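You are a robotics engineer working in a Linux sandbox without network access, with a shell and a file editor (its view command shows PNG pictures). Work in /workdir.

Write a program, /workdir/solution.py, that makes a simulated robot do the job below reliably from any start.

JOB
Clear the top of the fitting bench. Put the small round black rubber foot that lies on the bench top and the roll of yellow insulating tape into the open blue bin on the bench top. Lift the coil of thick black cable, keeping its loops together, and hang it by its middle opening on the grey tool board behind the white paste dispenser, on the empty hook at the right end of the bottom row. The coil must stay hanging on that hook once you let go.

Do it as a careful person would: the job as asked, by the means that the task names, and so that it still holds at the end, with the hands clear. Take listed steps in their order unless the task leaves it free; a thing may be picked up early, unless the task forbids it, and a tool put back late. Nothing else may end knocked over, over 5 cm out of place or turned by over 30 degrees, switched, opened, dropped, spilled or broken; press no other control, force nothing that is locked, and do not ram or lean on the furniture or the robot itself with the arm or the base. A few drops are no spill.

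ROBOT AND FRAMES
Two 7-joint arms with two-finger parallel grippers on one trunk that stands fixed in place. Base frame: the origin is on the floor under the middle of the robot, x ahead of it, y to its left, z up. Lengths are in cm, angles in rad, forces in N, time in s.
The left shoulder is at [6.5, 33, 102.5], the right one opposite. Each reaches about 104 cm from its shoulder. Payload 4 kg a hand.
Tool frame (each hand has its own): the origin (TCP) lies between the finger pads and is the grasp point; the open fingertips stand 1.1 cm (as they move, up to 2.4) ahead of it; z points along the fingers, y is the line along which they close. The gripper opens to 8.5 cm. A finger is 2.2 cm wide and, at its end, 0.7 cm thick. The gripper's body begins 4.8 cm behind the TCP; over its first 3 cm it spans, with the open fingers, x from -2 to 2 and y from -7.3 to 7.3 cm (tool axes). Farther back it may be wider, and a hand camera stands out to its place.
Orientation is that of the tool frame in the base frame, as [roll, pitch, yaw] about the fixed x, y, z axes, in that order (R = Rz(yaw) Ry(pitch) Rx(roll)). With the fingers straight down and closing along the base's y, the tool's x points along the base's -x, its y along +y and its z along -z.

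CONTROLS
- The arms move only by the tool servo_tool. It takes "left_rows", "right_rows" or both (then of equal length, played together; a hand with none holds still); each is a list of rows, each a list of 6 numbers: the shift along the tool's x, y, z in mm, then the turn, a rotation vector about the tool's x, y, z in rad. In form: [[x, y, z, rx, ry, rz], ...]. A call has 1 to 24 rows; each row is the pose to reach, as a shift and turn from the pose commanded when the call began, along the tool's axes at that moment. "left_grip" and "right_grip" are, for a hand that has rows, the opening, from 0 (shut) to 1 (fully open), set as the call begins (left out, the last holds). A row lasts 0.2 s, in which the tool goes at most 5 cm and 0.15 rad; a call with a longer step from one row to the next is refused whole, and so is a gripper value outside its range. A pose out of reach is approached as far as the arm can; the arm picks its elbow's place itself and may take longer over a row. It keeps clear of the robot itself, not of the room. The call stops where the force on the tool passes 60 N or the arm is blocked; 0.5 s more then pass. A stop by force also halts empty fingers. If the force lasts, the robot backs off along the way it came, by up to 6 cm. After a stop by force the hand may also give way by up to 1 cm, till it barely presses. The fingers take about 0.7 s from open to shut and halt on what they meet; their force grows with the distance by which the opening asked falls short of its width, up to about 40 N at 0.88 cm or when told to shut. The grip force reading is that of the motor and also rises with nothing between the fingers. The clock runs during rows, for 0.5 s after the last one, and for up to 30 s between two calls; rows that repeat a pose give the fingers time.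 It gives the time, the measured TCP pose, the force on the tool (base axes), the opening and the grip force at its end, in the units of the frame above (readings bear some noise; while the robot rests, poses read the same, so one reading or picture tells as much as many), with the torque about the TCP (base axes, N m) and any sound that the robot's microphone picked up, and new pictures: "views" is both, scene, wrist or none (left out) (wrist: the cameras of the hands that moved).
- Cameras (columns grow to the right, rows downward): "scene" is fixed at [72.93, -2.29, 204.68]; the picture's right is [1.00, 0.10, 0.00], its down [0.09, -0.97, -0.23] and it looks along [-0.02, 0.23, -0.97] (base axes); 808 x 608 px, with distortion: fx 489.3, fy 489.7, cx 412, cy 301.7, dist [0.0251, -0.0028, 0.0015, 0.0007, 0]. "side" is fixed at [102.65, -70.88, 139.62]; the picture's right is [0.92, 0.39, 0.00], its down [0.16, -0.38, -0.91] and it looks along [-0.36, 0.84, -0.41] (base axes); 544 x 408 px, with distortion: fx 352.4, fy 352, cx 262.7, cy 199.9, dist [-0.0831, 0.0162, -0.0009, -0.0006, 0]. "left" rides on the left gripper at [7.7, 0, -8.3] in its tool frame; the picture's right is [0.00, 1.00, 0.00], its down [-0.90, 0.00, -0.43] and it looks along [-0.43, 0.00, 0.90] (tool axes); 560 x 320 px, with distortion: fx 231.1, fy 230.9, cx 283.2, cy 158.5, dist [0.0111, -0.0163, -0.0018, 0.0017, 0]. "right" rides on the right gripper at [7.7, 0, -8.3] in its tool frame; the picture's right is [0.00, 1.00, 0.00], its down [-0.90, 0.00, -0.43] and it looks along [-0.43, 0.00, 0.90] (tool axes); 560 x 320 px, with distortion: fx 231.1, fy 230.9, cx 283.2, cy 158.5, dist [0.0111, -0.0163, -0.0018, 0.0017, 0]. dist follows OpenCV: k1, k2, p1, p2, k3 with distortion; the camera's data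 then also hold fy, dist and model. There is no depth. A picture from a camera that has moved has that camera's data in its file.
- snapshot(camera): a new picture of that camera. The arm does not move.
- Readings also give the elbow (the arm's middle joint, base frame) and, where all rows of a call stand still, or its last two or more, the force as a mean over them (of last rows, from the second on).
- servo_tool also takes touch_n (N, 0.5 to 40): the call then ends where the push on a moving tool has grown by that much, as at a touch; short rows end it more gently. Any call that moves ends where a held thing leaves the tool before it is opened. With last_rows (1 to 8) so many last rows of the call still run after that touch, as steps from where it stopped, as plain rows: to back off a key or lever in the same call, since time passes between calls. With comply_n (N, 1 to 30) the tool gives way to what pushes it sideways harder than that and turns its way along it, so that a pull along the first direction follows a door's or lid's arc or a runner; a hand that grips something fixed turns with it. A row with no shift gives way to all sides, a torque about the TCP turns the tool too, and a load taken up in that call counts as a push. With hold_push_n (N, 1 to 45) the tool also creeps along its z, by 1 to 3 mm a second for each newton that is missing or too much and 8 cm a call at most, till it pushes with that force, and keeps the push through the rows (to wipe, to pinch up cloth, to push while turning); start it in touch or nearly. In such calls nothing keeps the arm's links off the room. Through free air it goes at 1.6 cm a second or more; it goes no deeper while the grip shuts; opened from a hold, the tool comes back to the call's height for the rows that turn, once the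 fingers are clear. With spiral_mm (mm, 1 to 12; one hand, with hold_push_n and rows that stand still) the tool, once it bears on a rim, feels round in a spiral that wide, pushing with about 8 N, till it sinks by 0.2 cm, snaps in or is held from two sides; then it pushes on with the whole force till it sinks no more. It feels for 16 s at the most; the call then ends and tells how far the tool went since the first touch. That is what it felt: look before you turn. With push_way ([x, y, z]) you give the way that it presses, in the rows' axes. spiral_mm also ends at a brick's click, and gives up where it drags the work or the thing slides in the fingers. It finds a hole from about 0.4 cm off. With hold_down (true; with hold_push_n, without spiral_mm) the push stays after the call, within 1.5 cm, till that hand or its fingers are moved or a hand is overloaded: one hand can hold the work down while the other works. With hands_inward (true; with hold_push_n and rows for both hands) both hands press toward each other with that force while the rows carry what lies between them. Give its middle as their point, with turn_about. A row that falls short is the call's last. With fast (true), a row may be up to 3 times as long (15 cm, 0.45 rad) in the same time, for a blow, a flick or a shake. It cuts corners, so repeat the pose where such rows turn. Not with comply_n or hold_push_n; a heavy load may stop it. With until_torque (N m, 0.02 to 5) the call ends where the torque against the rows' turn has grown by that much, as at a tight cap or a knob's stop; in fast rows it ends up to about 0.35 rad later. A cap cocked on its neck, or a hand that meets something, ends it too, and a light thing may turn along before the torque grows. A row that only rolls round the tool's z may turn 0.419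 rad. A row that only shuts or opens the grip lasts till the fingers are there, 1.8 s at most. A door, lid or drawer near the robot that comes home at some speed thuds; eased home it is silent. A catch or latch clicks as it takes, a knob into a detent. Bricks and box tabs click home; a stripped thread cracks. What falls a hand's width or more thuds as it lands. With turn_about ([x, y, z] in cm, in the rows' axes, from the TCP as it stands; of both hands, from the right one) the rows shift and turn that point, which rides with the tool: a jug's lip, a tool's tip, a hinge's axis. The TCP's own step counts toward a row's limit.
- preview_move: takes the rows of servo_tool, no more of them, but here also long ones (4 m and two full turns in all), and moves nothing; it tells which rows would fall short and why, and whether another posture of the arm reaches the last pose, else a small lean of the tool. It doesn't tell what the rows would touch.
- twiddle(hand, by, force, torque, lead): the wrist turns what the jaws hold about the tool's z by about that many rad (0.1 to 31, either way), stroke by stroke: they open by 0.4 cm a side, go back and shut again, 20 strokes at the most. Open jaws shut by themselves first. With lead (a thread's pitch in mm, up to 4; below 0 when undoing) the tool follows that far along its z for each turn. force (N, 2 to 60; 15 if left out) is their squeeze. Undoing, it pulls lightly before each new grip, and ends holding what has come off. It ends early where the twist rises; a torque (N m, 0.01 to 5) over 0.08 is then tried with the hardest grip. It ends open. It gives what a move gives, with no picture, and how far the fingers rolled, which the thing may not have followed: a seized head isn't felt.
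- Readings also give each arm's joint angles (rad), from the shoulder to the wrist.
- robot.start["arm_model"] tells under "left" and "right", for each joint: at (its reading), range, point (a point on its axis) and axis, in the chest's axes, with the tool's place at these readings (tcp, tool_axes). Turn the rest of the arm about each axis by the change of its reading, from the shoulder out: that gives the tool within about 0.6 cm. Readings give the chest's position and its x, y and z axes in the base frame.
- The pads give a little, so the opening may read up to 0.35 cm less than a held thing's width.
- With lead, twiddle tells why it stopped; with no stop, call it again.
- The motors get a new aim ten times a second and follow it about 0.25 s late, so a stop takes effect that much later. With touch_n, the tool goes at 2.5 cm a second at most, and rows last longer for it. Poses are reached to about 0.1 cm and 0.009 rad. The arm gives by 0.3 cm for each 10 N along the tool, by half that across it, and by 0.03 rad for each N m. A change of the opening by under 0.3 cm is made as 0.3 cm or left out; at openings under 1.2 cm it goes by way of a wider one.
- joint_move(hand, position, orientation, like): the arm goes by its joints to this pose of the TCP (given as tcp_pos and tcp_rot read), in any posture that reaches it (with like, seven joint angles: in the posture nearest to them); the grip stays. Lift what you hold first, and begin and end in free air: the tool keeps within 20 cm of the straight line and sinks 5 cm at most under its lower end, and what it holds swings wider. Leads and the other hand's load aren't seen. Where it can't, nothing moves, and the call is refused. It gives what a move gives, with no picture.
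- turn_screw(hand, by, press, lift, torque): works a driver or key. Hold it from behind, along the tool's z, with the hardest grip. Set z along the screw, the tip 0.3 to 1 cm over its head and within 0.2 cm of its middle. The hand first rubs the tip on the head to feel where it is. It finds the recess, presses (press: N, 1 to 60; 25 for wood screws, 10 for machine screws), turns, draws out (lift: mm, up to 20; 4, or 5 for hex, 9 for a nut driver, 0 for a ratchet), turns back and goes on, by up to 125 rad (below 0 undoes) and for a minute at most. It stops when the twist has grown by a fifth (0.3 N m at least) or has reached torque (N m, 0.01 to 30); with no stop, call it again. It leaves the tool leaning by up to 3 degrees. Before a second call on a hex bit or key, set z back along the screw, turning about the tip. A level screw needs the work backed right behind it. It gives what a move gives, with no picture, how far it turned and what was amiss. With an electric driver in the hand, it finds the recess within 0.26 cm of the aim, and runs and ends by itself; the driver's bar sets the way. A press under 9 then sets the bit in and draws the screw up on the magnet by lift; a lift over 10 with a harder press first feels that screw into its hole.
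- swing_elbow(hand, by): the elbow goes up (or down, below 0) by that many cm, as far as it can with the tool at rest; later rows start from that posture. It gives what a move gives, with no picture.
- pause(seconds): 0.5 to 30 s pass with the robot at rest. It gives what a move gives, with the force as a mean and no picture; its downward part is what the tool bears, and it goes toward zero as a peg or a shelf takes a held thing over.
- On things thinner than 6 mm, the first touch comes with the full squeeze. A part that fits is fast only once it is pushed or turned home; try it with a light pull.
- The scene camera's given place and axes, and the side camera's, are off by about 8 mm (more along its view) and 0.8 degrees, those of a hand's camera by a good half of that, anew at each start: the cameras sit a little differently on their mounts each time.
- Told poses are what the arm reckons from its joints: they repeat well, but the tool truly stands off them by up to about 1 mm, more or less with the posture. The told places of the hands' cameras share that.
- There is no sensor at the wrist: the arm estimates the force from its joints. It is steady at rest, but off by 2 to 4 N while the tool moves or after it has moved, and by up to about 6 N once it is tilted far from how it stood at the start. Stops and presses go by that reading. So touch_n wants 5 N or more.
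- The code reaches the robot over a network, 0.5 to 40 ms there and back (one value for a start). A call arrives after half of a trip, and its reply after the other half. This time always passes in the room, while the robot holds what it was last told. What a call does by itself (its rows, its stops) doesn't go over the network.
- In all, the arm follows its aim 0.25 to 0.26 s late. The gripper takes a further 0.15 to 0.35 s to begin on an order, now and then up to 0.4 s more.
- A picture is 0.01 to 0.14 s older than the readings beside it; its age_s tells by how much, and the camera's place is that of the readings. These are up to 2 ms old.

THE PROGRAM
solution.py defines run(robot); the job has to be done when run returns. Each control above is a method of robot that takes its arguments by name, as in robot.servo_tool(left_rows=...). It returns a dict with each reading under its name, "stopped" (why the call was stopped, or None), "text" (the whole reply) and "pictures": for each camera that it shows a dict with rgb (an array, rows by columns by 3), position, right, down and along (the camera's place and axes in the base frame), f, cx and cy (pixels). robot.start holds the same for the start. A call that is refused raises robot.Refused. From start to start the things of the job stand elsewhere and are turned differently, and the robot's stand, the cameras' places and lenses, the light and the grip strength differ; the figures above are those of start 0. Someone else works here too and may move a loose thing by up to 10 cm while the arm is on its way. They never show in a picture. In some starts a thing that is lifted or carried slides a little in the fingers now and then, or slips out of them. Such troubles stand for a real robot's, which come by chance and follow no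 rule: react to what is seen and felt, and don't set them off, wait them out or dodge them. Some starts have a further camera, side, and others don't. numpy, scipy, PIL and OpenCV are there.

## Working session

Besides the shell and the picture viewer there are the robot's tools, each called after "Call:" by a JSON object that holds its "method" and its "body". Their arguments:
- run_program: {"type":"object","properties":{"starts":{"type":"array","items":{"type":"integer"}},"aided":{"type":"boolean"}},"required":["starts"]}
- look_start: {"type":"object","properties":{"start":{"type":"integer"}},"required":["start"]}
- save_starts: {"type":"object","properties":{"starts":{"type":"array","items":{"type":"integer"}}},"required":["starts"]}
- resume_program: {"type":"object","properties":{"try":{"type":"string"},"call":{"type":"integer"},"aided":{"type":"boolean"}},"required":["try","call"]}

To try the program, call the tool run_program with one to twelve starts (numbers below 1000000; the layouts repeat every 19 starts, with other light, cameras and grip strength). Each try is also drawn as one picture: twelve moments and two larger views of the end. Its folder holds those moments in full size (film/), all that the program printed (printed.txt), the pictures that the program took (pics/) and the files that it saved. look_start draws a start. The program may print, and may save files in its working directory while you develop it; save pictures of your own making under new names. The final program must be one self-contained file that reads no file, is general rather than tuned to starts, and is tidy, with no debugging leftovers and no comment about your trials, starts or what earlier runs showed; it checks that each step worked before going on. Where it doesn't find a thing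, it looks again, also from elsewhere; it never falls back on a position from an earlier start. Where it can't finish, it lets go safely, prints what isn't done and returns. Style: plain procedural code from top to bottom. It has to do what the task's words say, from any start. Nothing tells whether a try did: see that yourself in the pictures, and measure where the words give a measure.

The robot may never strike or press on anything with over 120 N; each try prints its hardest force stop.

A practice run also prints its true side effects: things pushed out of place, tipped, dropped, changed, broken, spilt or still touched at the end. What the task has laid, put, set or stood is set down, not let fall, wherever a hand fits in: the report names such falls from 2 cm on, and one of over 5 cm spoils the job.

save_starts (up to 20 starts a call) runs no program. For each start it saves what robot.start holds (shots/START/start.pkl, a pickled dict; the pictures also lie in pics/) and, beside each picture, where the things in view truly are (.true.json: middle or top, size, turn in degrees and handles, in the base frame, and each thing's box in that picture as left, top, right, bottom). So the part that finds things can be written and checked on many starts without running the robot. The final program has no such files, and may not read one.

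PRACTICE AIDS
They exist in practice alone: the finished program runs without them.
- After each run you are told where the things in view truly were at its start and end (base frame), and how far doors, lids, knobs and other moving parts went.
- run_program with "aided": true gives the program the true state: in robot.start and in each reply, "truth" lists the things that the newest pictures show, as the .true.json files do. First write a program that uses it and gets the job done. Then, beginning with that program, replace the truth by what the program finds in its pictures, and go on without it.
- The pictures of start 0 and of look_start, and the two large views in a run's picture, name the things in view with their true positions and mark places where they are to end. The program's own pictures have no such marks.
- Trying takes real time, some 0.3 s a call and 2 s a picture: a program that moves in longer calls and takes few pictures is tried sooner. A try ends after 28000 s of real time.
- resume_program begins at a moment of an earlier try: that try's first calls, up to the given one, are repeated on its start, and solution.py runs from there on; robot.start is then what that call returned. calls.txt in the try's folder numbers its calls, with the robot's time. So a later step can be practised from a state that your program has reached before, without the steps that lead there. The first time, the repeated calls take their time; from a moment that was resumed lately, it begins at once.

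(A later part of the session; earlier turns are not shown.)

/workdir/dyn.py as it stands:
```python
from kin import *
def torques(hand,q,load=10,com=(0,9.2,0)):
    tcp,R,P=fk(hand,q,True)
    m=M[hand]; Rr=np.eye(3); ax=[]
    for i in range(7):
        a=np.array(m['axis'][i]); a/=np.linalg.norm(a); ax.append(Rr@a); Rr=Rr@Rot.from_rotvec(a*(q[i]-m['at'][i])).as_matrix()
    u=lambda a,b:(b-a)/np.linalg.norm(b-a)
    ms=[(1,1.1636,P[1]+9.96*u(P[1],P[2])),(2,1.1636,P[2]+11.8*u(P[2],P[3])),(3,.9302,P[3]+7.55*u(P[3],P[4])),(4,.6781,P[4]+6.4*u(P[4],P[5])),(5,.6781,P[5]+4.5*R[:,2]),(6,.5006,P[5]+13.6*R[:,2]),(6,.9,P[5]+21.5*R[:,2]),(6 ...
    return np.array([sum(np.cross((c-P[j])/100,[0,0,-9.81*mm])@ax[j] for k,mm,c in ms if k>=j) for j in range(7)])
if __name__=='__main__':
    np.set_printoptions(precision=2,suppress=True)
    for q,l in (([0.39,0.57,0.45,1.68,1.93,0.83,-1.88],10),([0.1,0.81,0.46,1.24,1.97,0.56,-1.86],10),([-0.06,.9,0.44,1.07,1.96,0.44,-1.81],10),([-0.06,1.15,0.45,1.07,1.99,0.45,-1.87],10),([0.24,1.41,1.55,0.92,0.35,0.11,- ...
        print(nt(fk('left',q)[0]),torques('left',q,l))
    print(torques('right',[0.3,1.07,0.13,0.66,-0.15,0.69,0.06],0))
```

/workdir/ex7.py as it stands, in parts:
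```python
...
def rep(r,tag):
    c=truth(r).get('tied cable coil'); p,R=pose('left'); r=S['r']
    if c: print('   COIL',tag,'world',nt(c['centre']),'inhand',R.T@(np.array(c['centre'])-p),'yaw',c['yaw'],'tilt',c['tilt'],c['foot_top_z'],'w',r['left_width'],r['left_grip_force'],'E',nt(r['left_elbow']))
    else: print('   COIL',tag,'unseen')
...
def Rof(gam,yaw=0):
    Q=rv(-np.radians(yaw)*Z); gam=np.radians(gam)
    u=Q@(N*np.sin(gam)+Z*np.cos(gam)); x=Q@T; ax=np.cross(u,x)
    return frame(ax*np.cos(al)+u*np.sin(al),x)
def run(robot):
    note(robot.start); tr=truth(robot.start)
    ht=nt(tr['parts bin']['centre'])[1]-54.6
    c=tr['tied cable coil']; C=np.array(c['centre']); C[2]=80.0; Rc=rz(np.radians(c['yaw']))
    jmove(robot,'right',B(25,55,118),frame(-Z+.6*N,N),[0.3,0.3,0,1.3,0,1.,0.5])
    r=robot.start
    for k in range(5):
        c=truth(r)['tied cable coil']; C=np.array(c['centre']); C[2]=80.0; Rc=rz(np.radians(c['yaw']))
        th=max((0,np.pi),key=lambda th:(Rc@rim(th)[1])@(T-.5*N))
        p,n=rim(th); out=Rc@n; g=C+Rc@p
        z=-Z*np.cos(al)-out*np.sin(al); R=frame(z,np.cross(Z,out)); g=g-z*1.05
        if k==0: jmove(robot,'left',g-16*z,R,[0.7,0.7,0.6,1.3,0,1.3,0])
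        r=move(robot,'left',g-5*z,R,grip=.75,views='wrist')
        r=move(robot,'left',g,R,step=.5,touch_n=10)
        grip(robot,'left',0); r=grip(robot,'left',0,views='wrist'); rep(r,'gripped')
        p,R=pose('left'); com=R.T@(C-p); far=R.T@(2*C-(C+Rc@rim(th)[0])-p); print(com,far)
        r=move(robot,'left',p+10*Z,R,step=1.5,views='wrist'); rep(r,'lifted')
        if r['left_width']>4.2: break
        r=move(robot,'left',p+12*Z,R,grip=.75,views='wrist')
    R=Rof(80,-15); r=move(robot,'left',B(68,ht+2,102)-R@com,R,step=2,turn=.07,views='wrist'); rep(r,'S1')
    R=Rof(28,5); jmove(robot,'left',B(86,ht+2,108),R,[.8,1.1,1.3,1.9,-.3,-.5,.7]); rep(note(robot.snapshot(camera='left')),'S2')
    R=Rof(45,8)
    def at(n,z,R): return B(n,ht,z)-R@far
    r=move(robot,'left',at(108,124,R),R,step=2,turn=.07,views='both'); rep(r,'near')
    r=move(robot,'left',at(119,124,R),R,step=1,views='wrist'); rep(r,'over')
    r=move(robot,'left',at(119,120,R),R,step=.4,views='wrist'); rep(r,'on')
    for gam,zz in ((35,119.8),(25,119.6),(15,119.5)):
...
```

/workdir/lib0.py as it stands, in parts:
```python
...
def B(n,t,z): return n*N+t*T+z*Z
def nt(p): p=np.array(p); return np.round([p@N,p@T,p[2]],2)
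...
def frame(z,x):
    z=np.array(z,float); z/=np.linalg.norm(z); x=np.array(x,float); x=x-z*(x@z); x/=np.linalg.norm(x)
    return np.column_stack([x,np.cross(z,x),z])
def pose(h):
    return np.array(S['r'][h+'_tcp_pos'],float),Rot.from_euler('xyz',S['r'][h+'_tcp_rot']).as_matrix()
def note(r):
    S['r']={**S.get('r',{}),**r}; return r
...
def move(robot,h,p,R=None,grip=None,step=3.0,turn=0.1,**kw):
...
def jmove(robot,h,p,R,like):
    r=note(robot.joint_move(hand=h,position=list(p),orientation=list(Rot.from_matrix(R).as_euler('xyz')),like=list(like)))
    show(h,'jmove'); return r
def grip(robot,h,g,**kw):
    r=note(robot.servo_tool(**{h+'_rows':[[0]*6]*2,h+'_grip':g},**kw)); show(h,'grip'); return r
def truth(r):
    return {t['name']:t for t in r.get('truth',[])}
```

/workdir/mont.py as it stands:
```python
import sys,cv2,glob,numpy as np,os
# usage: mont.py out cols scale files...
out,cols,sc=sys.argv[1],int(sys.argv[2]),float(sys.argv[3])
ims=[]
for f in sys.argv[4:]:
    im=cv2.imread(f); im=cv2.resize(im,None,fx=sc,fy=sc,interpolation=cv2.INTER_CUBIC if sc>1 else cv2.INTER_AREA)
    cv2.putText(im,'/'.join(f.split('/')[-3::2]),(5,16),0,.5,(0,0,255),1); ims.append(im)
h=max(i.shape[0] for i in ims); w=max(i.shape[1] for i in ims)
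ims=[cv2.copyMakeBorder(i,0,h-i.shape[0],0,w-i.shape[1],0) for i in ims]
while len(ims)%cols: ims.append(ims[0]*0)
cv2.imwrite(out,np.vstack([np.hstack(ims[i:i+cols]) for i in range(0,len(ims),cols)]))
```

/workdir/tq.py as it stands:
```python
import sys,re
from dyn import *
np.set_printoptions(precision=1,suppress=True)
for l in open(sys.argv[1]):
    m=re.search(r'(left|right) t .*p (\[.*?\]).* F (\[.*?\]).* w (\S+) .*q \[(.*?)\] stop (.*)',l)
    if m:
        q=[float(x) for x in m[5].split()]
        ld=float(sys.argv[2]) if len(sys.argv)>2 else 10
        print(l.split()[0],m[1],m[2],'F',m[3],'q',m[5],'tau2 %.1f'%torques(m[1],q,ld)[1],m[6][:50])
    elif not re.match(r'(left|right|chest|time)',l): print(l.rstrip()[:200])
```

```bash
cd /workdir; python3 tq.py runs/014_start0/printed.txt | cut -c1-210 | tail -32
```

```text
move left [61.4  21.62 93.27] F [-1.84 -0.   -0.4 ] q  0.56  0.94  0.9   1.04 -0.41  1.63 -0.61 tau2 27.5 None
move left [61.39 24.78 85.62] F [-3.25  0.42  0.9 ] q  0.56  1.08  0.88  0.99 -0.49  1.57 -0.66 tau2 29.4 None
move left [61.29 23.08 81.03] F [-0.57  0.85  2.  ] q  0.57  1.11  0.86  1.11 -0.5   1.43 -0.62 tau2 28.8 None
grip left [61.31 22.95 81.19] F [-4.38 -2.97  4.8 ] q  0.57  1.1   0.86  1.13 -0.5   1.42 -0.62 tau2 28.6 None
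grip left [61.31 22.95 81.19] F [-4.31 -3.04  4.8 ] q  0.57  1.1   0.86  1.13 -0.5   1.42 -0.62 tau2 28.6 None
   COIL gripped world [61.38 12.3  81.2 ] inhand [  0.09 -10.04   3.55] yaw 135.0 tilt 0 [78.0, 84.4] w 4.51 38.4 E [ 36.26  17.61 121.19]
[ 0.08 -9.64  4.68] [  0.1  -19.44   8.15]
move left [61.44 23.23 90.99] F [ -2.69  -0.99 -12.  ] q  0.56  0.99  0.9   1.   -0.44  1.62 -0.62 tau2 28.4 None
   COIL lifted world [61.59 12.52 91.  ] inhand [  0.11 -10.1    3.57] yaw 135.0 tilt 0 [87.8, 94.2] w 4.51 38.1 E [ 36.21  15.27 125.21]
move left [ 57.65  24.03 101.24] F [ -1.06   1.06 -11.7 ] q 0.95 0.58 0.8  1.46 0.11 1.12 0.22 tau2 20.5 None
   COIL S1 world [ 67.95  21.43 103.  ] inhand [  0.1  -10.1    3.76] yaw 60.0 tilt 12 [97.2, 108.7] w 4.29 39.1 E [ 24.46   4.24 137.3 ]
jmove left [ 85.72  20.99 107.73] F [-0.78  0.92 -8.7 ] q  0.88  1.11  1.37  1.76  2.3   0.13 -1.85 tau2 20.8 None
   COIL S2 world [ 90.86  21.43 117.2 ] inhand [  0.07 -10.08   3.82] yaw 41.0 tilt 64 [104.8, 129.6] w 4.29 39.7 E [ 24.88  18.64 120.82]
move left [ 93.    17.8  109.91] F [  0.42   1.13 -11.3 ] q  0.47  0.69  0.95  1.54  2.86 -0.09 -1.9  tau2 23.9 None
   COIL near world [100.62  19.16 117.4 ] inhand [  0.1  -10.09   3.78] yaw 36.0 tilt 47 [106.3, 128.4] w 4.29 39.9 E [ 36.84   6.59 134.52]
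move left [103.47  17.23 109.96] F [-1.13  0.42 -8.3 ] q  0.22  0.85  0.89  1.2   2.6  -0.23 -1.68 tau2 29.8 None
   COIL over world [111.02  18.38 117.5 ] inhand [  0.04 -10.05   3.76] yaw 37.0 tilt 47 [106.4, 128.6] w 4.29 39.4 E [ 45.47   7.57 129.7 ]
move left [103.68  17.2  106.02] F [-1.7   1.98 -8.9 ] q  0.21  0.9   0.85  1.25  2.56 -0.14 -1.66 tau2 30.3 None
   COIL on world [111.23  18.31 113.5 ] inhand [ 0.1  -9.99  3.81] yaw 37.0 tilt 47 [102.5, 124.6] w 4.29 39.7 E [ 46.17   8.28 128.38]
move left [106.52  17.86 103.4 ] F [ 0.85 -0.99 -0.4 ] q  0.22  1.04  0.89  1.26  2.46  0.12 -1.7  tau2 31.5 None
   COIL gam35 world [112.57  18.53 112.2 ] inhand [  0.05 -10.06   3.66] yaw 40.0 tilt 58 [100.2, 124.2] w 4.19 37.0 E [ 47.8   11.47 123.09]
move left [109.66  18.54 101.66] F [4.24 0.28 6.  ] q  0.25  1.28  1.08  1.16  2.32  0.23 -1.84 tau2 33.0 None
   COIL gam25 world [113.99  18.81 111.4 ] inhand [  0.01 -10.05   3.55] yaw 42.0 tilt 69 [98.9, 124.0] w 4.16 34.8 E [ 49.14  15.2  114.01]
move left [112.9   18.87 100.6 ] F [ 4.45 -0.35 15.2 ] q  0.21  1.54  1.37  0.96  1.68  0.24 -1.54 tau2 34.8 None
   COIL gam15 world [115.47  19.02 111.  ] inhand [  0.06 -10.12   3.51] yaw 45.0 tilt 80 [98.5, 123.6] w 4.13 33.6 E [ 51.21  15.71 103.01]
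grip left [112.98  18.82 100.4 ] F [ 0.35 -2.19  0.5 ] q  0.21  1.54  1.37  0.96  1.71  0.22 -1.55 tau2 34.8 None
grip left [112.98  18.82 100.39] F [ 0.21 -2.19  0.6 ] q  0.21  1.54  1.37  0.96  1.71  0.22 -1.55 tau2 34.8 None
   COIL open world [116.32  19.02 110.9 ] inhand [ -0.13 -10.24   4.09] yaw 45.0 tilt 85 [98.5, 123.2] w 7.68 0.0 E [ 51.11  15.75 103.28]
move left [102.54  19.09  98.15] F [-0.71  0.99  1.2 ] q  0.47  1.5   1.28  1.38  2.11  0.37 -1.95 tau2 28.9 None
   COIL back world [116.32  19.02 110.9 ] inhand [ -0.92 -11.7   14.65] yaw 45.0 tilt 85 [98.5, 123.2] w 7.68 0.0 E [ 41.71  20.51 104.9 ]
move left [ 88.04  21.42 112.13] F [-0.71  0.85  0.1 ] q  0.86  1.23  1.57  1.63  2.12 -0.07 -1.78 tau2 22.0 None
   COIL look world [116.32  19.02 110.9 ] inhand [-2.42 -1.24 28.28] yaw 45.0 tilt 85 [98.5, 123.2] w 7.68 0.0 E [ 25.82  20.73 116.  ]
```

View /workdir/runs/014_start0/film.png

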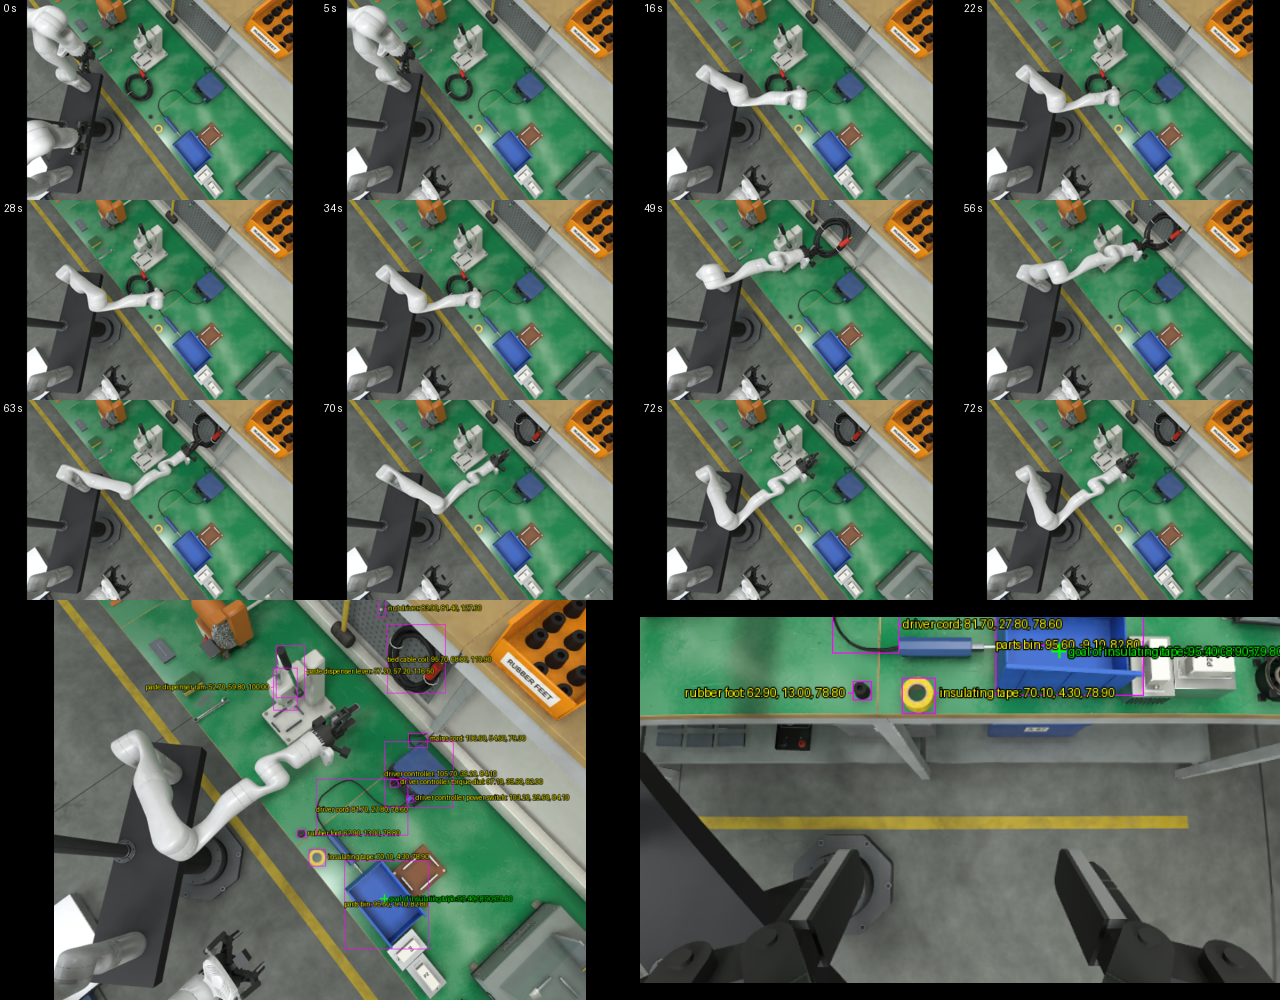

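```bash
cd /workdir; f=($(ls runs/014_start0/pics/*left.png)); n=${#f[@]}; echo $n; python3 mont.py v/a.png 3 0.9 ${f[@]:$((n-12)):12}
```

```text
19
```

View /workdir/v/a.png

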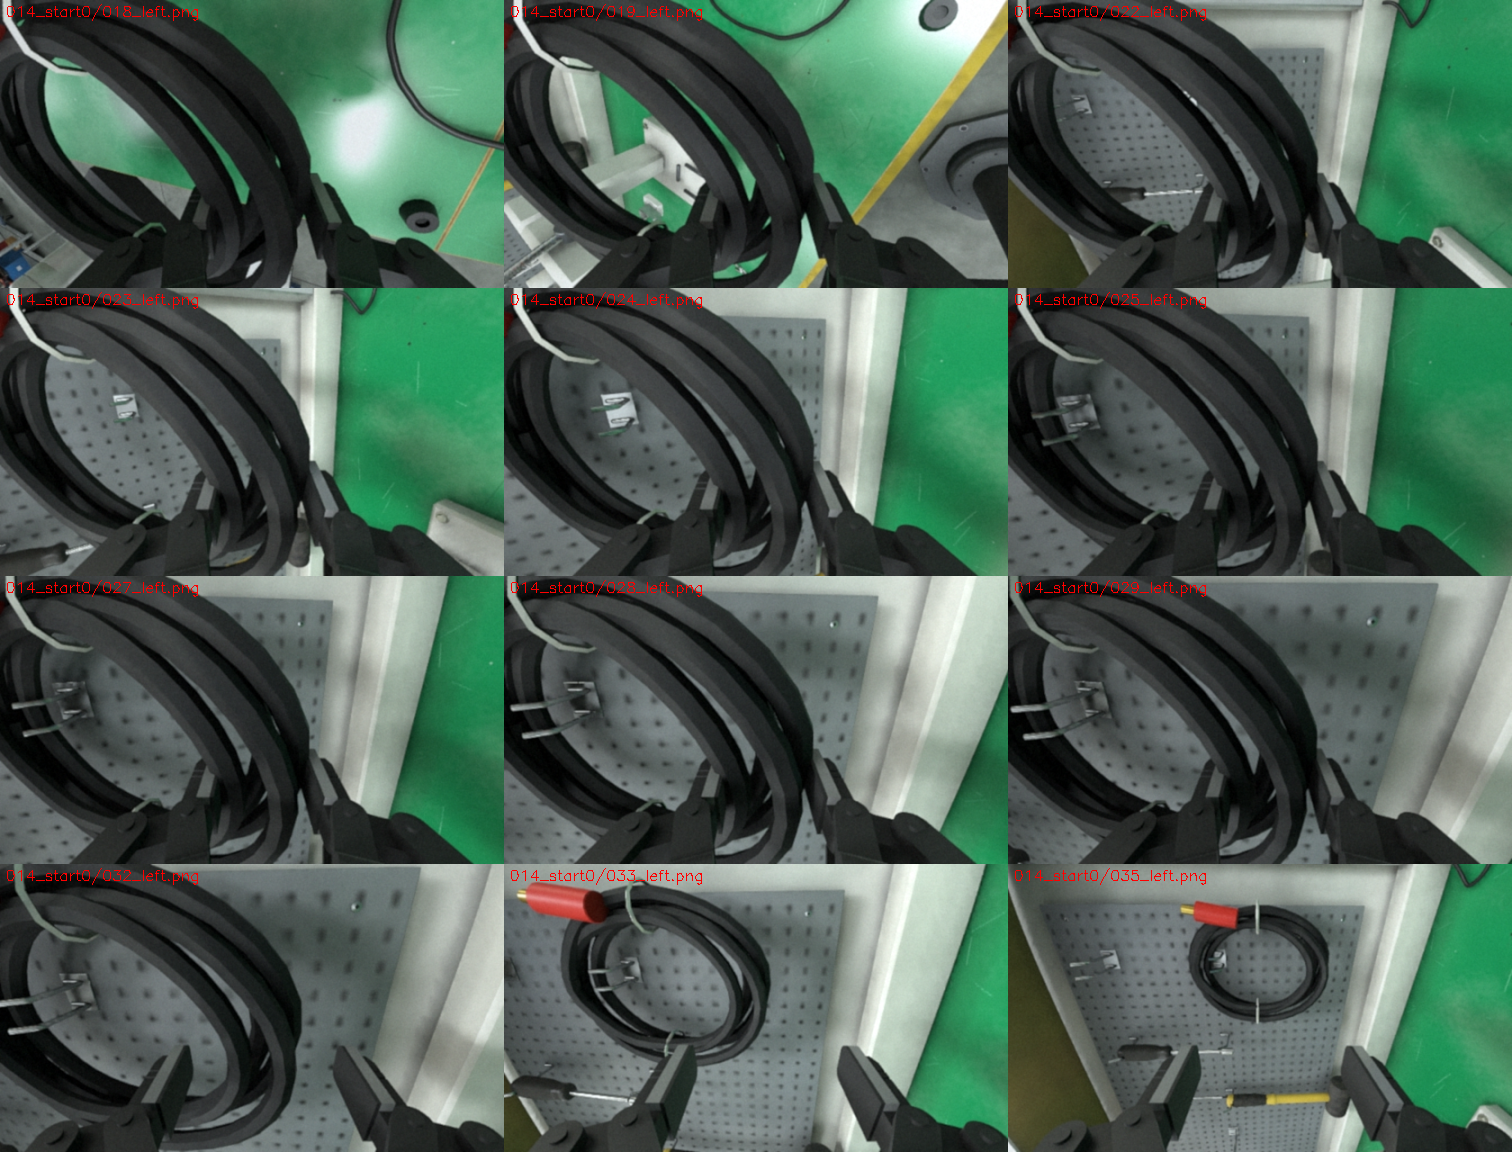

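```bash
cd /workdir; cat runs/014_start0/calls.txt | tr '\n' ';'; python3 - <<'E'
s=open('ex7.py').read()
a=s.index("def run(robot):")
s=s[:a]+'''def run(robot):
    note(robot.start); ht=19.45; far=np.array([0.1,-19.44,8.15])
    R=Rof(45,8)
    def at(n,z,R): return B(n,ht,z)-R@far
    r=move(robot,'left',at(118,124,R),R,step=1,views='wrist'); rep(r,'over')
    for n in (119,120,120.5,121,121.5):
        r=move(robot,'left',at(n,124,R),R,step=.3); rep(r,'n%.1f'%n)
    r=move(robot,'left',at(120.7,124,R),R,step=.3)
    for z in (122,121,120,119):
        r=move(robot,'left',at(120.7,z,R),R,step=.4); rep(r,'z%.1f'%z)
    for gam,zz in ((35,119.5),(25,119.5),(15,119.5)):
        R=Rof(gam,8*gam/45)
        r=move(robot,'left',at(121,zz,R),R,step=.6,turn=.03,views='wrist'); rep(r,'gam%d'%gam)
    r=grip(robot,'left',.68); r=grip(robot,'left',.9,views='wrist'); rep(r,'open')
    p,R=pose('left')
    r=move(robot,'left',p-10*N,R,step=1,views='wrist'); rep(r,'back')
    r=move(robot,'left',B(102,ht,121),Rof(25,0),views='wrist'); rep(r,'look')
    r=move(robot,'left',B(106,ht+8,119),Rof(25,0),views='wrist'); rep(r,'look')
'''
open('ex11.py','w').write(s)
E
cat lib0.py ex11.py > solution.py
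```

```text
1 5.3 s joint_move;2 16.0 s joint_move;3 17.6 s servo_tool;4 20.3 s servo_tool;5 22.1 s servo_tool;6 23.0 s servo_tool;7 25.4 s servo_tool;8 26.9 s servo_tool;9 28.2 s servo_tool;10 30.9 s servo_tool;11 32.7 s servo_tool;12 33.7 s servo_tool;13 35.9 s servo_tool;14 41.9 s servo_tool;15 46.5 s joint_move;16 46.5 s snapshot;17 48.8 s servo_tool;18 52.6 s servo_tool;19 56.2 s servo_tool;20 58.4 s servo_tool;21 60.5 s servo_tool;22 62.6 s servo_tool;23 65.6 s servo_tool;24 66.9 s servo_tool;25 69.6 s servo_tool;26 71.7 s servo_tool;
```

Call:
{"method": "resume_program", "body": {"try": "runs/014_start0", "call": 17, "aided": true}}

```text
start 0: the program ran to its end; ended at 86 s after 19 calls; force stops 0; side effects: none; picture: runs/015_start0/film.png
truly, at the start (base frame, cm): rubber foot middle [62.9, 13.0, 78.8], turned 26.0 degrees; parts bin middle [95.6, -9.1, 82.8], turned 45.0 degrees; insulating tape middle [70.1, 4.3, 78.9], turned 135.0 degrees; tied cable coil middle [51.2, 35.6, 81.2], turned 135.0 degrees; bottom right middle tool board hook top [98.2, 70.7, 117.7], turned -45.0 degrees; paste dispenser lever middle [57.2, 57.2, 116.5], turned to -0.0 degrees (shut 0.0, open 70.0); paste dispenser ram middle [52.7, 59.8, 100.0], slid to -0.0 (shut 0.0, open 6.0)
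truly, at the end (base frame, cm): rubber foot middle [62.9, 13.0, 78.8], turned 26.0 degrees; parts bin middle [95.6, -9.1, 82.8], turned 45.0 degrees; insulating tape middle [70.1, 4.3, 78.9], turned 135.0 degrees; tied cable coil middle [95.6, 68.8, 110.9], turned 45.0 degrees; bottom right middle tool board hook top [98.2, 70.7, 117.7], turned -45.0 degrees; nut driver middle [83.9, 81.4, 127.6], turned -120.0 degrees; paste dispenser lever middle [57.2, 57.2, 116.5], turned to -0.0 degrees (shut 0.0, open 70.0); driver controller middle [105.7, 39.2, 84.1], turned -45.0 degrees; rubber foot middle [108.4, 44.6, 156.2], turned -54.0 degrees; rubber foot middle [105.3, 41.1, 156.2], turned -54.0 degrees; mains cord middle [106.6, 54.6, 79.3]; rubber foot middle [112.1, 47.8, 156.2], turned -42.0 degrees; driver controller torque dial middle [97.1, 35.6, 82.0], turned to 0.0 degrees (shut 0.0, open 240.0); rubber foot middle [111.8, 41.3, 156.2], turned -42.0 degrees; rubber foot middle [108.4, 37.5, 156.2], turned -41.0 degrees; rubber foot middle [105.0, 34.6, 156.2], turned -38.0 degrees
truly, parts that move: paste dispenser lever turns from 0 (shut) to 70 (open) degrees: -0 at the start, -0 to -0 on the way, -0 at the end; paste dispenser ram slides from 0 (shut) to 60 (open) mm: -0 at the start, -0 to -0 on the way, -0 at the end; screwdriver bit turns from 0 (shut) to 360 (open) degrees: 0 at the start, 0 to 0 on the way, 0 at the end; driver controller torque dial turns from 0 (shut) to 240 (open) degrees: 0 at the start, 0 to 0 on the way, 0 at the end; driver controller power switch turns from 0 (shut) to 60 (open) degrees: -0 at the start, -0 to -0 on the way, -0 at the end
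OIL z119.0 world [112.01  18.24 112.9 ] inhand [  0.1  -10.24   2.77] yaw 37.0 tilt 53 [101.0, 124.8] w 4.0 36.6 E [ 47.73   8.43 127.09]
move left t 70.3 p [108.19  18.02 102.89] z [ 0.96  0.11 -0.26] F [-2.19  0.49 -8.5 ] M [-0.05 -0.77  0.51] w 4.0 36.1 q [ 0.19  1.08  0.89  1.19  2.4   0.09 -1.64] stop None
   COIL gam35 world [113.42  18.67 112.1 ] inhand [  0.1  -10.26   2.73] yaw 40.0 tilt 63 [99.6, 124.5] w 4.0 36.1 E [ 49.22  11.32 122.  ]
move left t 73.0 p [111.31  18.55 101.14] z [ 0.99  0.07 -0.09] F [-0.78  1.06 -6.9 ] M [-0.25 -0.45  0.82] w 3.84 39.2 q [ 0.21  1.31  1.1   1.08  2.22  0.19 -1.76] stop None
   COIL gam25 world [114.62  18.88 111.2 ] inhand [  0.15 -10.31   2.46] yaw 43.0 tilt 76 [98.6, 123.8] w 3.84 39.2 E [ 50.42  14.79 112.81]
move left t 75.1 p [114.71  18.91 100.42] z [0.99 0.05 0.1 ] F [ 0.92 -0.35  0.6 ] M [-0.46 -0.33  0.7 ] w 3.81 39.2 q [ 0.16  1.55  1.35  0.86  1.54  0.25 -1.38] stop None
   COIL gam15 world [116.18  19.02 110.9 ] inhand [  0.1  -10.29   2.47] yaw 53.0 tilt 86 [98.5, 123.3] w 3.81 39.2 E [ 53.09  14.35 102.9 ]
grip left t 78.1 p [114.66  18.99 100.14] z [0.99 0.05 0.09] F [-0.99 -0.14  1.9 ] M [-0.05 -0.11  0.42] w 5.76 0.1 q [ 0.16  1.55  1.36  0.87  1.56  0.24 -1.39] stop None
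grip left t 79.6 p [114.65  18.99 100.13] z [0.99 0.05 0.09] F [-1.06 -0.21  2.  ] M [-0.06 -0.11  0.42] w 7.68 0.1 q [ 0.16  1.55  1.36  0.87  1.55  0.24 -1.39] stop None
   COIL open world [116.25  18.95 110.9 ] inhand [ -0.2  -10.59   2.54] yaw 45.0 tilt 87 [98.6, 123.2] w 7.68 0.1 E [ 53.05  14.43 102.7 ]
move left t 82.3 p [104.5   19.07  99.08] z [0.99 0.05 0.09] F [-0.92  0.35  2.3 ] M [-0.1  -0.18  0.47] w 7.68 0.1 q [ 0.43  1.53  1.34  1.31  2.1   0.33 -1.98] stop None
   COIL back world [116.25  18.95 110.9 ] inhand [ -0.8  -10.73  12.73] yaw 45.0 tilt 87 [98.6, 123.2] w 7.68 0.1 E [ 43.21  20.   103.58]
move left t 84.7 p [102.07  19.44 121.05] z [ 1.    0.   -0.09] F [-0.49 -0.35  2.2 ] M [-0.16 -0.16  0.35] w 7.68 0.1 q [ 0.48  1.11  1.51  1.18  2.36 -0.23 -1.91] stop None
   COIL look world [116.25  18.95 110.9 ] inhand [-0.5   8.82 15.04] yaw 45.0 tilt 87 [98.6, 123.2] w 7.68 0.1 E [ 40.02  16.84 120.6 ]
move left t 86.2 p [106.01  27.37 119.04] z [ 1.   -0.   -0.09] F [-0.99  1.13  0.6 ] M [-0.11  0.1   0.55] w 7.68 0.0 q [ 0.32  1.32  1.77  0.72  2.34 -0.54 -2.28] stop None
   COIL look world [116.25  18.95 110.9 ] inhand [-8.4   7.17 10.95] yaw 45.0 tilt 87 [98.6, 123.2] w 7.68 0.0 E [ 47.1   16.84 112.51]
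```

```bash
cd /workdir; python3 tq.py runs/015_start0/printed.txt | cut -c1-170 | head -24; f=($(ls runs/015_start0/pics/*left.png)); n=${#f[@]}; python3 mont.py v/a.png 2 1.3 ${f[@]:$((n-4)):4}
```

```text
move left [102.57  17.18 109.7 ] F [-0.42  1.84 -9.5 ] q  0.24  0.84  0.89  1.23  2.61 -0.22 -1.69 tau2 29.4 None
   COIL over world [110.17  18.38 117.2 ] inhand [  0.09 -10.07   3.75] yaw 37.0 tilt 47 [106.1, 128.2] w 4.29 39.2 E [ 44.75   7.57 130.2 ]
move left [103.51  17.29 110.13] F [ -3.82   0.85 -11.8 ] q  0.22  0.85  0.9   1.19  2.6  -0.24 -1.68 tau2 29.8 None
   COIL n119.0 world [111.09  18.46 117.7 ] inhand [  0.06 -10.09   3.78] yaw 37.0 tilt 47 [106.6, 128.8] w 4.29 39.7 E [ 45.46   7.57 129.72]
move left [104.47  17.18 109.83] F [ -5.8    2.69 -11.2 ] q  0.21  0.89  0.91  1.18  2.59 -0.22 -1.7  tau2 30.3 None
   COIL n120.0 world [111.86  18.24 117.5 ] inhand [  0.1  -10.03   3.75] yaw 38.0 tilt 48 [106.3, 128.7] w 4.29 39.7 E [ 46.04   8.14 128.7 ]
move left [104.81  17.47 109.51] F [ -9.05   1.56 -11.8 ] q  0.19  0.89  0.89  1.14  2.59 -0.26 -1.68 tau2 30.8 None
   COIL n120.5 world [112.08  18.46 117.3 ] inhand [ -0.11 -10.16   3.36] yaw 38.0 tilt 49 [105.8, 128.7] w 4.19 36.0 E [ 46.72   7.71 128.7 ]
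move left [105.39  17.15 108.99] F [ -8.49   3.82 -13.1 ] q  0.17  0.9   0.89  1.1   2.58 -0.31 -1.68 tau2 31.2 None
   COIL n121.0 world [112.36  18.31 116.9 ] inhand [  0.12 -10.24   2.78] yaw 37.0 tilt 51 [105.1, 128.7] w 4.19 34.7 E [ 47.52   7.64 128.21]
move left [106.54  17.12 107.69] F [-3.46  0.07 -8.2 ] q  0.17  0.94  0.9   1.11  2.55 -0.23 -1.67 tau2 31.6 stopped in row 5 (left hand): the arm was blocked;
   COIL n121.5 world [112.92  18.31 116.  ] inhand [  0.15 -10.24   2.54] yaw 36.0 tilt 55 [103.8, 128.3] w 4.08 30.5 E [ 48.15   8.41 126.79]
move left [105.35  17.18 109.67] F [ -1.41  -0.14 -12.7 ] q  0.17  0.9   0.91  1.09  2.54 -0.32 -1.66 tau2 31.2 None
move left [105.25  17.22 107.75] F [ -2.55   1.27 -10.2 ] q  0.18  0.91  0.89  1.15  2.52 -0.23 -1.64 tau2 31.0 None
   COIL z122.0 world [112.01  18.24 115.9 ] inhand [  0.11 -10.28   2.71] yaw 38.0 tilt 52 [104.0, 127.7] w 4.0 36.2 E [ 47.24   8.04 127.92]
move left [105.22  17.15 106.85] F [-1.13  0.28 -9.5 ] q  0.18  0.92  0.88  1.17  2.52 -0.2  -1.63 tau2 31.0 None
   COIL z121.0 world [112.01  18.24 115.  ] inhand [  0.13 -10.29   2.79] yaw 38.0 tilt 53 [103.1, 126.9] w 4.0 36.8 E [ 47.38   8.2  127.71]
move left [105.31  17.19 105.86] F [-4.53 -0.42 -9.8 ] q  0.18  0.93  0.86  1.19  2.51 -0.17 -1.62 tau2 31.1 None
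   COIL z120.0 world [112.01  18.24 114.  ] inhand [  0.09 -10.23   2.75] yaw 37.0 tilt 53 [102.1, 126.0] w 4.0 36.5 E [ 47.59   8.4  127.3 ]
move left [105.25  17.19 104.79] F [ -1.2    0.92 -10.4 ] q  0.17  0.94  0.85  1.2   2.5  -0.15 -1.61 tau2 31.2 None
   COIL z119.0 world [112.01  18.24 112.9 ] inhand [  0.1  -10.24   2.77] yaw 37.0 tilt 53 [101.0, 124.8] w 4.0 36.6 E [ 47.73   8.43 127.09]
move left [108.19  18.02 102.89] F [-2.19  0.49 -8.5 ] q  0.19  1.08  0.89  1.19  2.4   0.09 -1.64 tau2 32.5 None
   COIL gam35 world [113.42  18.67 112.1 ] inhand [  0.1  -10.26   2.73] yaw 40.0 tilt 63 [99.6, 124.5] w 4.0 36.1 E [ 49.22  11.32 122.  ]
move left [111.31  18.55 101.14] F [-0.78  1.06 -6.9 ] q  0.21  1.31  1.1   1.08  2.22  0.19 -1.76 tau2 33.9 None
```

View /workdir/v/a.png

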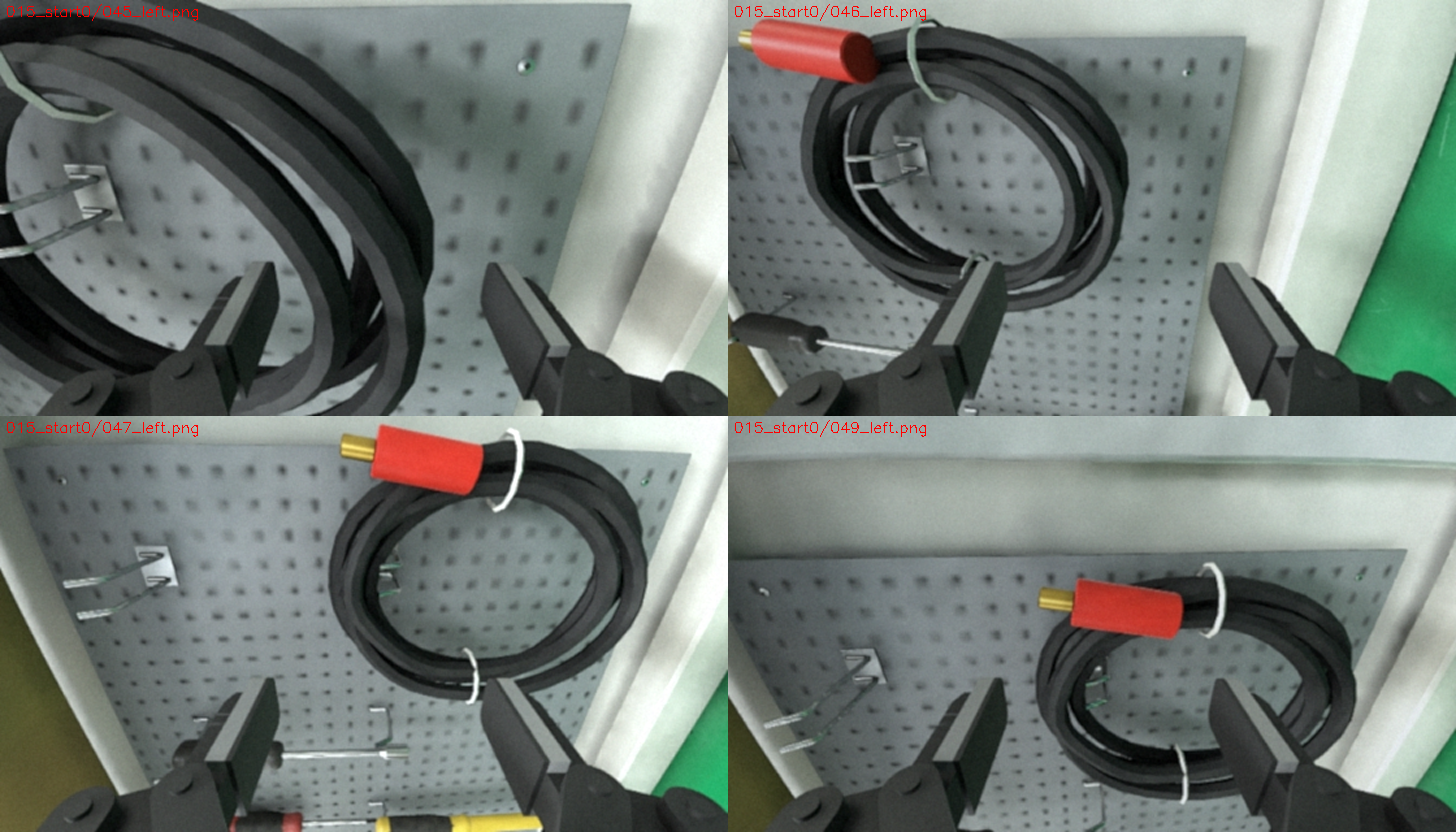

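```bash
cd /workdir; cat runs/015_start0/calls.txt | tail -6 | tr '\n' ';'; python3 - <<'E'
s=open('ex7.py').read()
a=s.index("def run(robot):")
s=s[:a]+'''def run(robot):
    note(robot.start); ht=19.2
    R=Rof(20,8)
    r=move(robot,'left',B(106,ht-.8,121.3),R,grip=0,views='wrist'); rep(r,'before')
    for n in np.arange(112,117.6,.5):
        r=move(robot,'left',B(n,ht-.3,121.3),R,step=.4); rep(r,'n%.1f'%n)
        if -np.array(r['left_ft_force'])@N>25: break
    r=move(robot,'left',B(102,ht,121),Rof(25,0),grip=1,views='wrist'); rep(r,'look')
    r=move(robot,'left',B(100,ht,108),Rof(15,0),views='wrist'); rep(r,'look')
'''
open('ex11.py','w').write(s)
E
cat lib0.py ex11.py > solution.py
```

```text
31 75.1 s servo_tool;32 78.1 s servo_tool;33 79.6 s servo_tool;34 82.3 s servo_tool;35 84.7 s servo_tool;36 86.2 s servo_tool;
```

Call:
{"method": "resume_program", "body": {"try": "runs/015_start0", "call": 35, "aided": true}}

```text
start 0: the program ran to its end; ended at 102 s after 12 calls; force stops 0; side effects: none; picture: runs/016_start0/film.png
truly, at the start (base frame, cm): rubber foot middle [62.9, 13.0, 78.8], turned 26.0 degrees; parts bin middle [95.6, -9.1, 82.8], turned 45.0 degrees; insulating tape middle [70.1, 4.3, 78.9], turned 135.0 degrees; tied cable coil middle [51.2, 35.6, 81.2], turned 135.0 degrees; bottom right middle tool board hook top [98.2, 70.7, 117.7], turned -45.0 degrees; paste dispenser lever middle [57.2, 57.2, 116.5], turned to -0.0 degrees (shut 0.0, open 70.0); paste dispenser ram middle [52.7, 59.8, 100.0], slid to -0.0 (shut 0.0, open 6.0)
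truly, at the end (base frame, cm): rubber foot middle [62.9, 13.0, 78.8], turned 26.0 degrees; parts bin middle [95.6, -9.1, 82.8], turned 45.0 degrees; insulating tape middle [70.1, 4.3, 78.9], turned 135.0 degrees; tied cable coil middle [96.4, 68.5, 110.3], turned 47.0 degrees; bottom right middle tool board hook top [98.2, 70.7, 117.7], turned -45.0 degrees; paste dispenser lever middle [57.2, 57.2, 116.5], turned to -0.0 degrees (shut 0.0, open 70.0); nut driver middle [83.9, 81.4, 127.6], turned -120.0 degrees; paste dispenser ram middle [52.7, 59.8, 100.0], slid to -0.0 (shut 0.0, open 6.0); driver controller torque dial middle [97.1, 35.6, 82.0], turned to 0.0 degrees (shut 0.0, open 240.0); driver controller middle [105.7, 39.2, 84.1], turned -45.0 degrees; mains cord middle [106.6, 54.6, 79.3]; driver controller power switch middle [103.2, 29.6, 84.1], turned to -0.0 degrees (shut 0.0, open 60.0); driver cord middle [81.7, 27.8, 78.6]; rubber mallet middle [72.8, 95.5, 102.6], turned -136.0 degrees
truly, parts that move: paste dispenser lever turns from 0 (shut) to 70 (open) degrees: -0 at the start, -0 to -0 on the way, -0 at the end; paste dispenser ram slides from 0 (shut) to 60 (open) mm: -0 at the start, -0 to -0 on the way, -0 at the end; driver controller torque dial turns from 0 (shut) to 240 (open) degrees: 0 at the start, 0 to 0 on the way, 0 at the end; driver controller power switch turns from 0 (shut) to 60 (open) degrees: -0 at the start, -0 to -0 on the way, -0 at the end

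move left t 92.7 p [113.52  18.94 121.32] z [ 0.99  0.14 -0.  ] F [-1.56  1.98  2.  ] M [-0.13 -0.07  0.77] w 0.0 28.2 q [ 0.11  1.1   1.14  0.85  2.37 -0.02 -1.74] stop None
   COIL n113.5 world [116.25  19.09 110.9 ] inhand [-0.25 10.42  2.73] yaw 45.0 tilt 81 [98.4, 123.3] w 0.0 28.2 E [ 51.75   9.77 121.2 ]
move left t 93.8 p [113.92  18.9  121.33] z [ 0.99  0.14 -0.  ] F [-4.67  0.85  2.8 ] M [-0.17 -0.21  0.77] w 0.0 28.3 q [ 0.1   1.11  1.15  0.83  2.36 -0.04 -1.75] stop None
   COIL n114.0 world [115.97  19.09 110.9 ] inhand [-0.12 10.43  2.05] yaw 45.0 tilt 80 [98.4, 123.4] w 0.0 28.3 E [ 52.27   9.69 120.8 ]
move left t 95.0 p [114.46  18.87 121.47] z [ 0.99  0.14 -0.  ] F [-4.1  -0.14  3.5 ] M [-0.11 -0.08  0.53] w 0.0 28.6 q [ 0.09  1.12  1.18  0.8   2.35 -0.06 -1.76] stop None
   COIL n114.5 world [115.75  19.16 110.9 ] inhand [ 0.13 10.57  1.33] yaw 45.0 tilt 76 [98.1, 123.7] w 0.0 28.6 E [ 52.83   9.52 120.19]
move left t 96.1 p [114.94  18.93 121.53] z [0.99 0.14 0.  ] F [-5.59  1.06  4.5 ] M [-0.14  0.16  0.79] w 0.0 28.2 q [ 0.07  1.14  1.2   0.77  2.34 -0.07 -1.77] stop None
   COIL n115.0 world [115.68  19.23 110.9 ] inhand [ 0.22 10.63  0.74] yaw 45.0 tilt 74 [98.0, 123.8] w 0.0 28.2 E [ 53.38   9.4  119.62]
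move left t 97.2 p [115.15  19.13 121.44] z [0.99 0.14 0.  ] F [-9.26  0.35  4.1 ] M [-0.06  0.23  0.61] w 0.0 28.1 q [ 0.07  1.15  1.22  0.75  2.33 -0.09 -1.79] stop None
   COIL n115.5 world [116.11  19.66 110.7 ] inhand [ 0.4  10.74  0.99] yaw 50.0 tilt 75 [97.8, 123.7] w 0.0 28.1 E [ 53.58   9.48 119.1 ]
move left t 98.5 p [115.4   19.39 121.24] z [ 0.99  0.14 -0.  ] F [-26.3   -0.42   1.1 ] M [-0.28  0.04  0.84] w 0.0 28.4 q [ 0.06  1.17  1.25  0.72  2.32 -0.11 -1.81] stop None
   COIL n116.0 world [116.6   19.73 110.3 ] inhand [ 0.19 10.94  1.26] yaw 47.0 tilt 76 [97.7, 122.9] w 0.0 28.4 E [ 54.04   9.48 118.5 ]
move left t 100.2 p [103.19  18.45 120.54] z [ 1.   -0.   -0.09] F [-1.2   0.49  0.6 ] M [-0.19  0.13  0.46] w 8.51 0.0 q [ 0.45  1.1   1.46  1.18  2.41 -0.18 -1.93] stop None
   COIL look world [116.6   19.73 110.3 ] inhand [ 1.26  9.04 14.25] yaw 47.0 tilt 76 [97.7, 122.9] w 8.51 0.0 E [ 41.1   16.19 121.2 ]
move left t 102.0 p [ 99.85  19.25 108.08] z [ 1.   -0.    0.08] F [-2.05  0.49  0.8 ] M [-0.21  0.04  0.51] w 8.51 0.1 q [ 0.57  1.44  1.51  1.43  2.21  0.14 -2.07] stop None
   COIL look world [116.6   19.73 110.3 ] inhand [ 0.51 -0.81 16.88] yaw 47.0 tilt 76 [97.7, 122.9] w 8.51 0.1 E [ 37.68  21.43 107.51]
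```

```bash
cd /workdir; python3 tq.py runs/016_start0/printed.txt 0 | sed -e 's/ inhand.*yaw/ yaw/' -e 's/ q .*tau2/ tau2/' -e 's/ w .*//' | paste - - | cut -c1-190; f=($(ls runs/016_start0/pics/*left.png)); n=${#f[@]}; python3 mont.py v/a.png 2 1.3 ${f[@]:$((n-2)):2}
```

```text
move left [106.11  18.36 121.24] F [-2.47  1.48  0.6 ] tau2 23.2 None	   COIL before world [116.25  19.09 110.9 ] yaw 45.0 tilt 81 [98.4, 123.3]
move left [111.91  18.89 121.28] F [-0.07  0.49  1.3 ] tau2 25.8 None	   COIL n112.0 world [116.25  19.09 110.9 ] yaw 45.0 tilt 81 [98.4, 123.3]
move left [112.54  18.99 121.31] F [-0.92  1.2   1.1 ] tau2 26.2 None	   COIL n112.5 world [116.25  19.09 110.9 ] yaw 45.0 tilt 81 [98.4, 123.3]
move left [112.95  18.84 121.31] F [-0.    0.99  0.8 ] tau2 26.4 None	   COIL n113.0 world [116.25  19.09 110.9 ] yaw 45.0 tilt 81 [98.4, 123.3]
move left [113.52  18.94 121.32] F [-1.56  1.98  2.  ] tau2 26.7 None	   COIL n113.5 world [116.25  19.09 110.9 ] yaw 45.0 tilt 81 [98.4, 123.3]
move left [113.92  18.9  121.33] F [-4.67  0.85  2.8 ] tau2 26.9 None	   COIL n114.0 world [115.97  19.09 110.9 ] yaw 45.0 tilt 80 [98.4, 123.4]
move left [114.46  18.87 121.47] F [-4.1  -0.14  3.5 ] tau2 27.0 None	   COIL n114.5 world [115.75  19.16 110.9 ] yaw 45.0 tilt 76 [98.1, 123.7]
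move left [114.94  18.93 121.53] F [-5.59  1.06  4.5 ] tau2 27.3 None	   COIL n115.0 world [115.68  19.23 110.9 ] yaw 45.0 tilt 74 [98.0, 123.8]
move left [115.15  19.13 121.44] F [-9.26  0.35  4.1 ] tau2 27.5 None	   COIL n115.5 world [116.11  19.66 110.7 ] yaw 50.0 tilt 75 [97.8, 123.7]
move left [115.4   19.39 121.24] F [-26.3   -0.42   1.1 ] tau2 27.7 None	   COIL n116.0 world [116.6   19.73 110.3 ] yaw 47.0 tilt 76 [97.7, 122.9]
move left [103.19  18.45 120.54] F [-1.2   0.49  0.6 ] tau2 22.5 None	   COIL look world [116.6   19.73 110.3 ] yaw 47.0 tilt 76 [97.7, 122.9]
move left [ 99.85  19.25 108.08] F [-2.05  0.49  0.8 ] tau2 21.9 None	   COIL look world [116.6   19.73 110.3 ] yaw 47.0 tilt 76 [97.7, 122.9]
```

View /workdir/v/a.png

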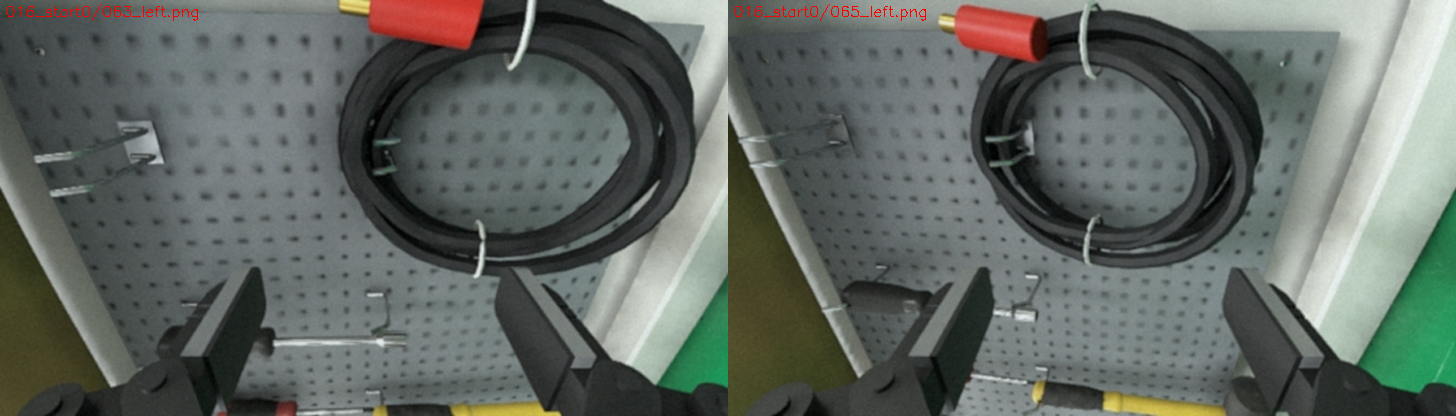

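```bash
cd /workdir; cat > ex12.py <<'E'
def lean(az,la):
    az,la=np.radians([az,la]); d=N*np.cos(az)+T*np.sin(az)
    return frame(-Z*np.cos(la)+d*np.sin(la),d)
def run(robot):
    note(robot.start); tr=truth(robot.start); print(tr['parts bin'],tr['rubber foot'],tr['insulating tape'])
    b=nt(tr['parts bin']['centre'])
    jmove(robot,'right',B(50,b[1]-25,105),lean(10,25),[0.6,0.4,0,1.3,0,1.,0.]); robot.snapshot(camera='right')
    move(robot,'right',B(55,b[1]-6,100),lean(20,35),views='both')
    move(robot,'right',B(45,b[1]-12,90),lean(10,75),views='wrist')
    move(robot,'right',B(56,b[1]-22,94),lean(60,50),views='wrist')
E
cat lib0.py ex12.py > solution.py
```

```text
(no output)
```

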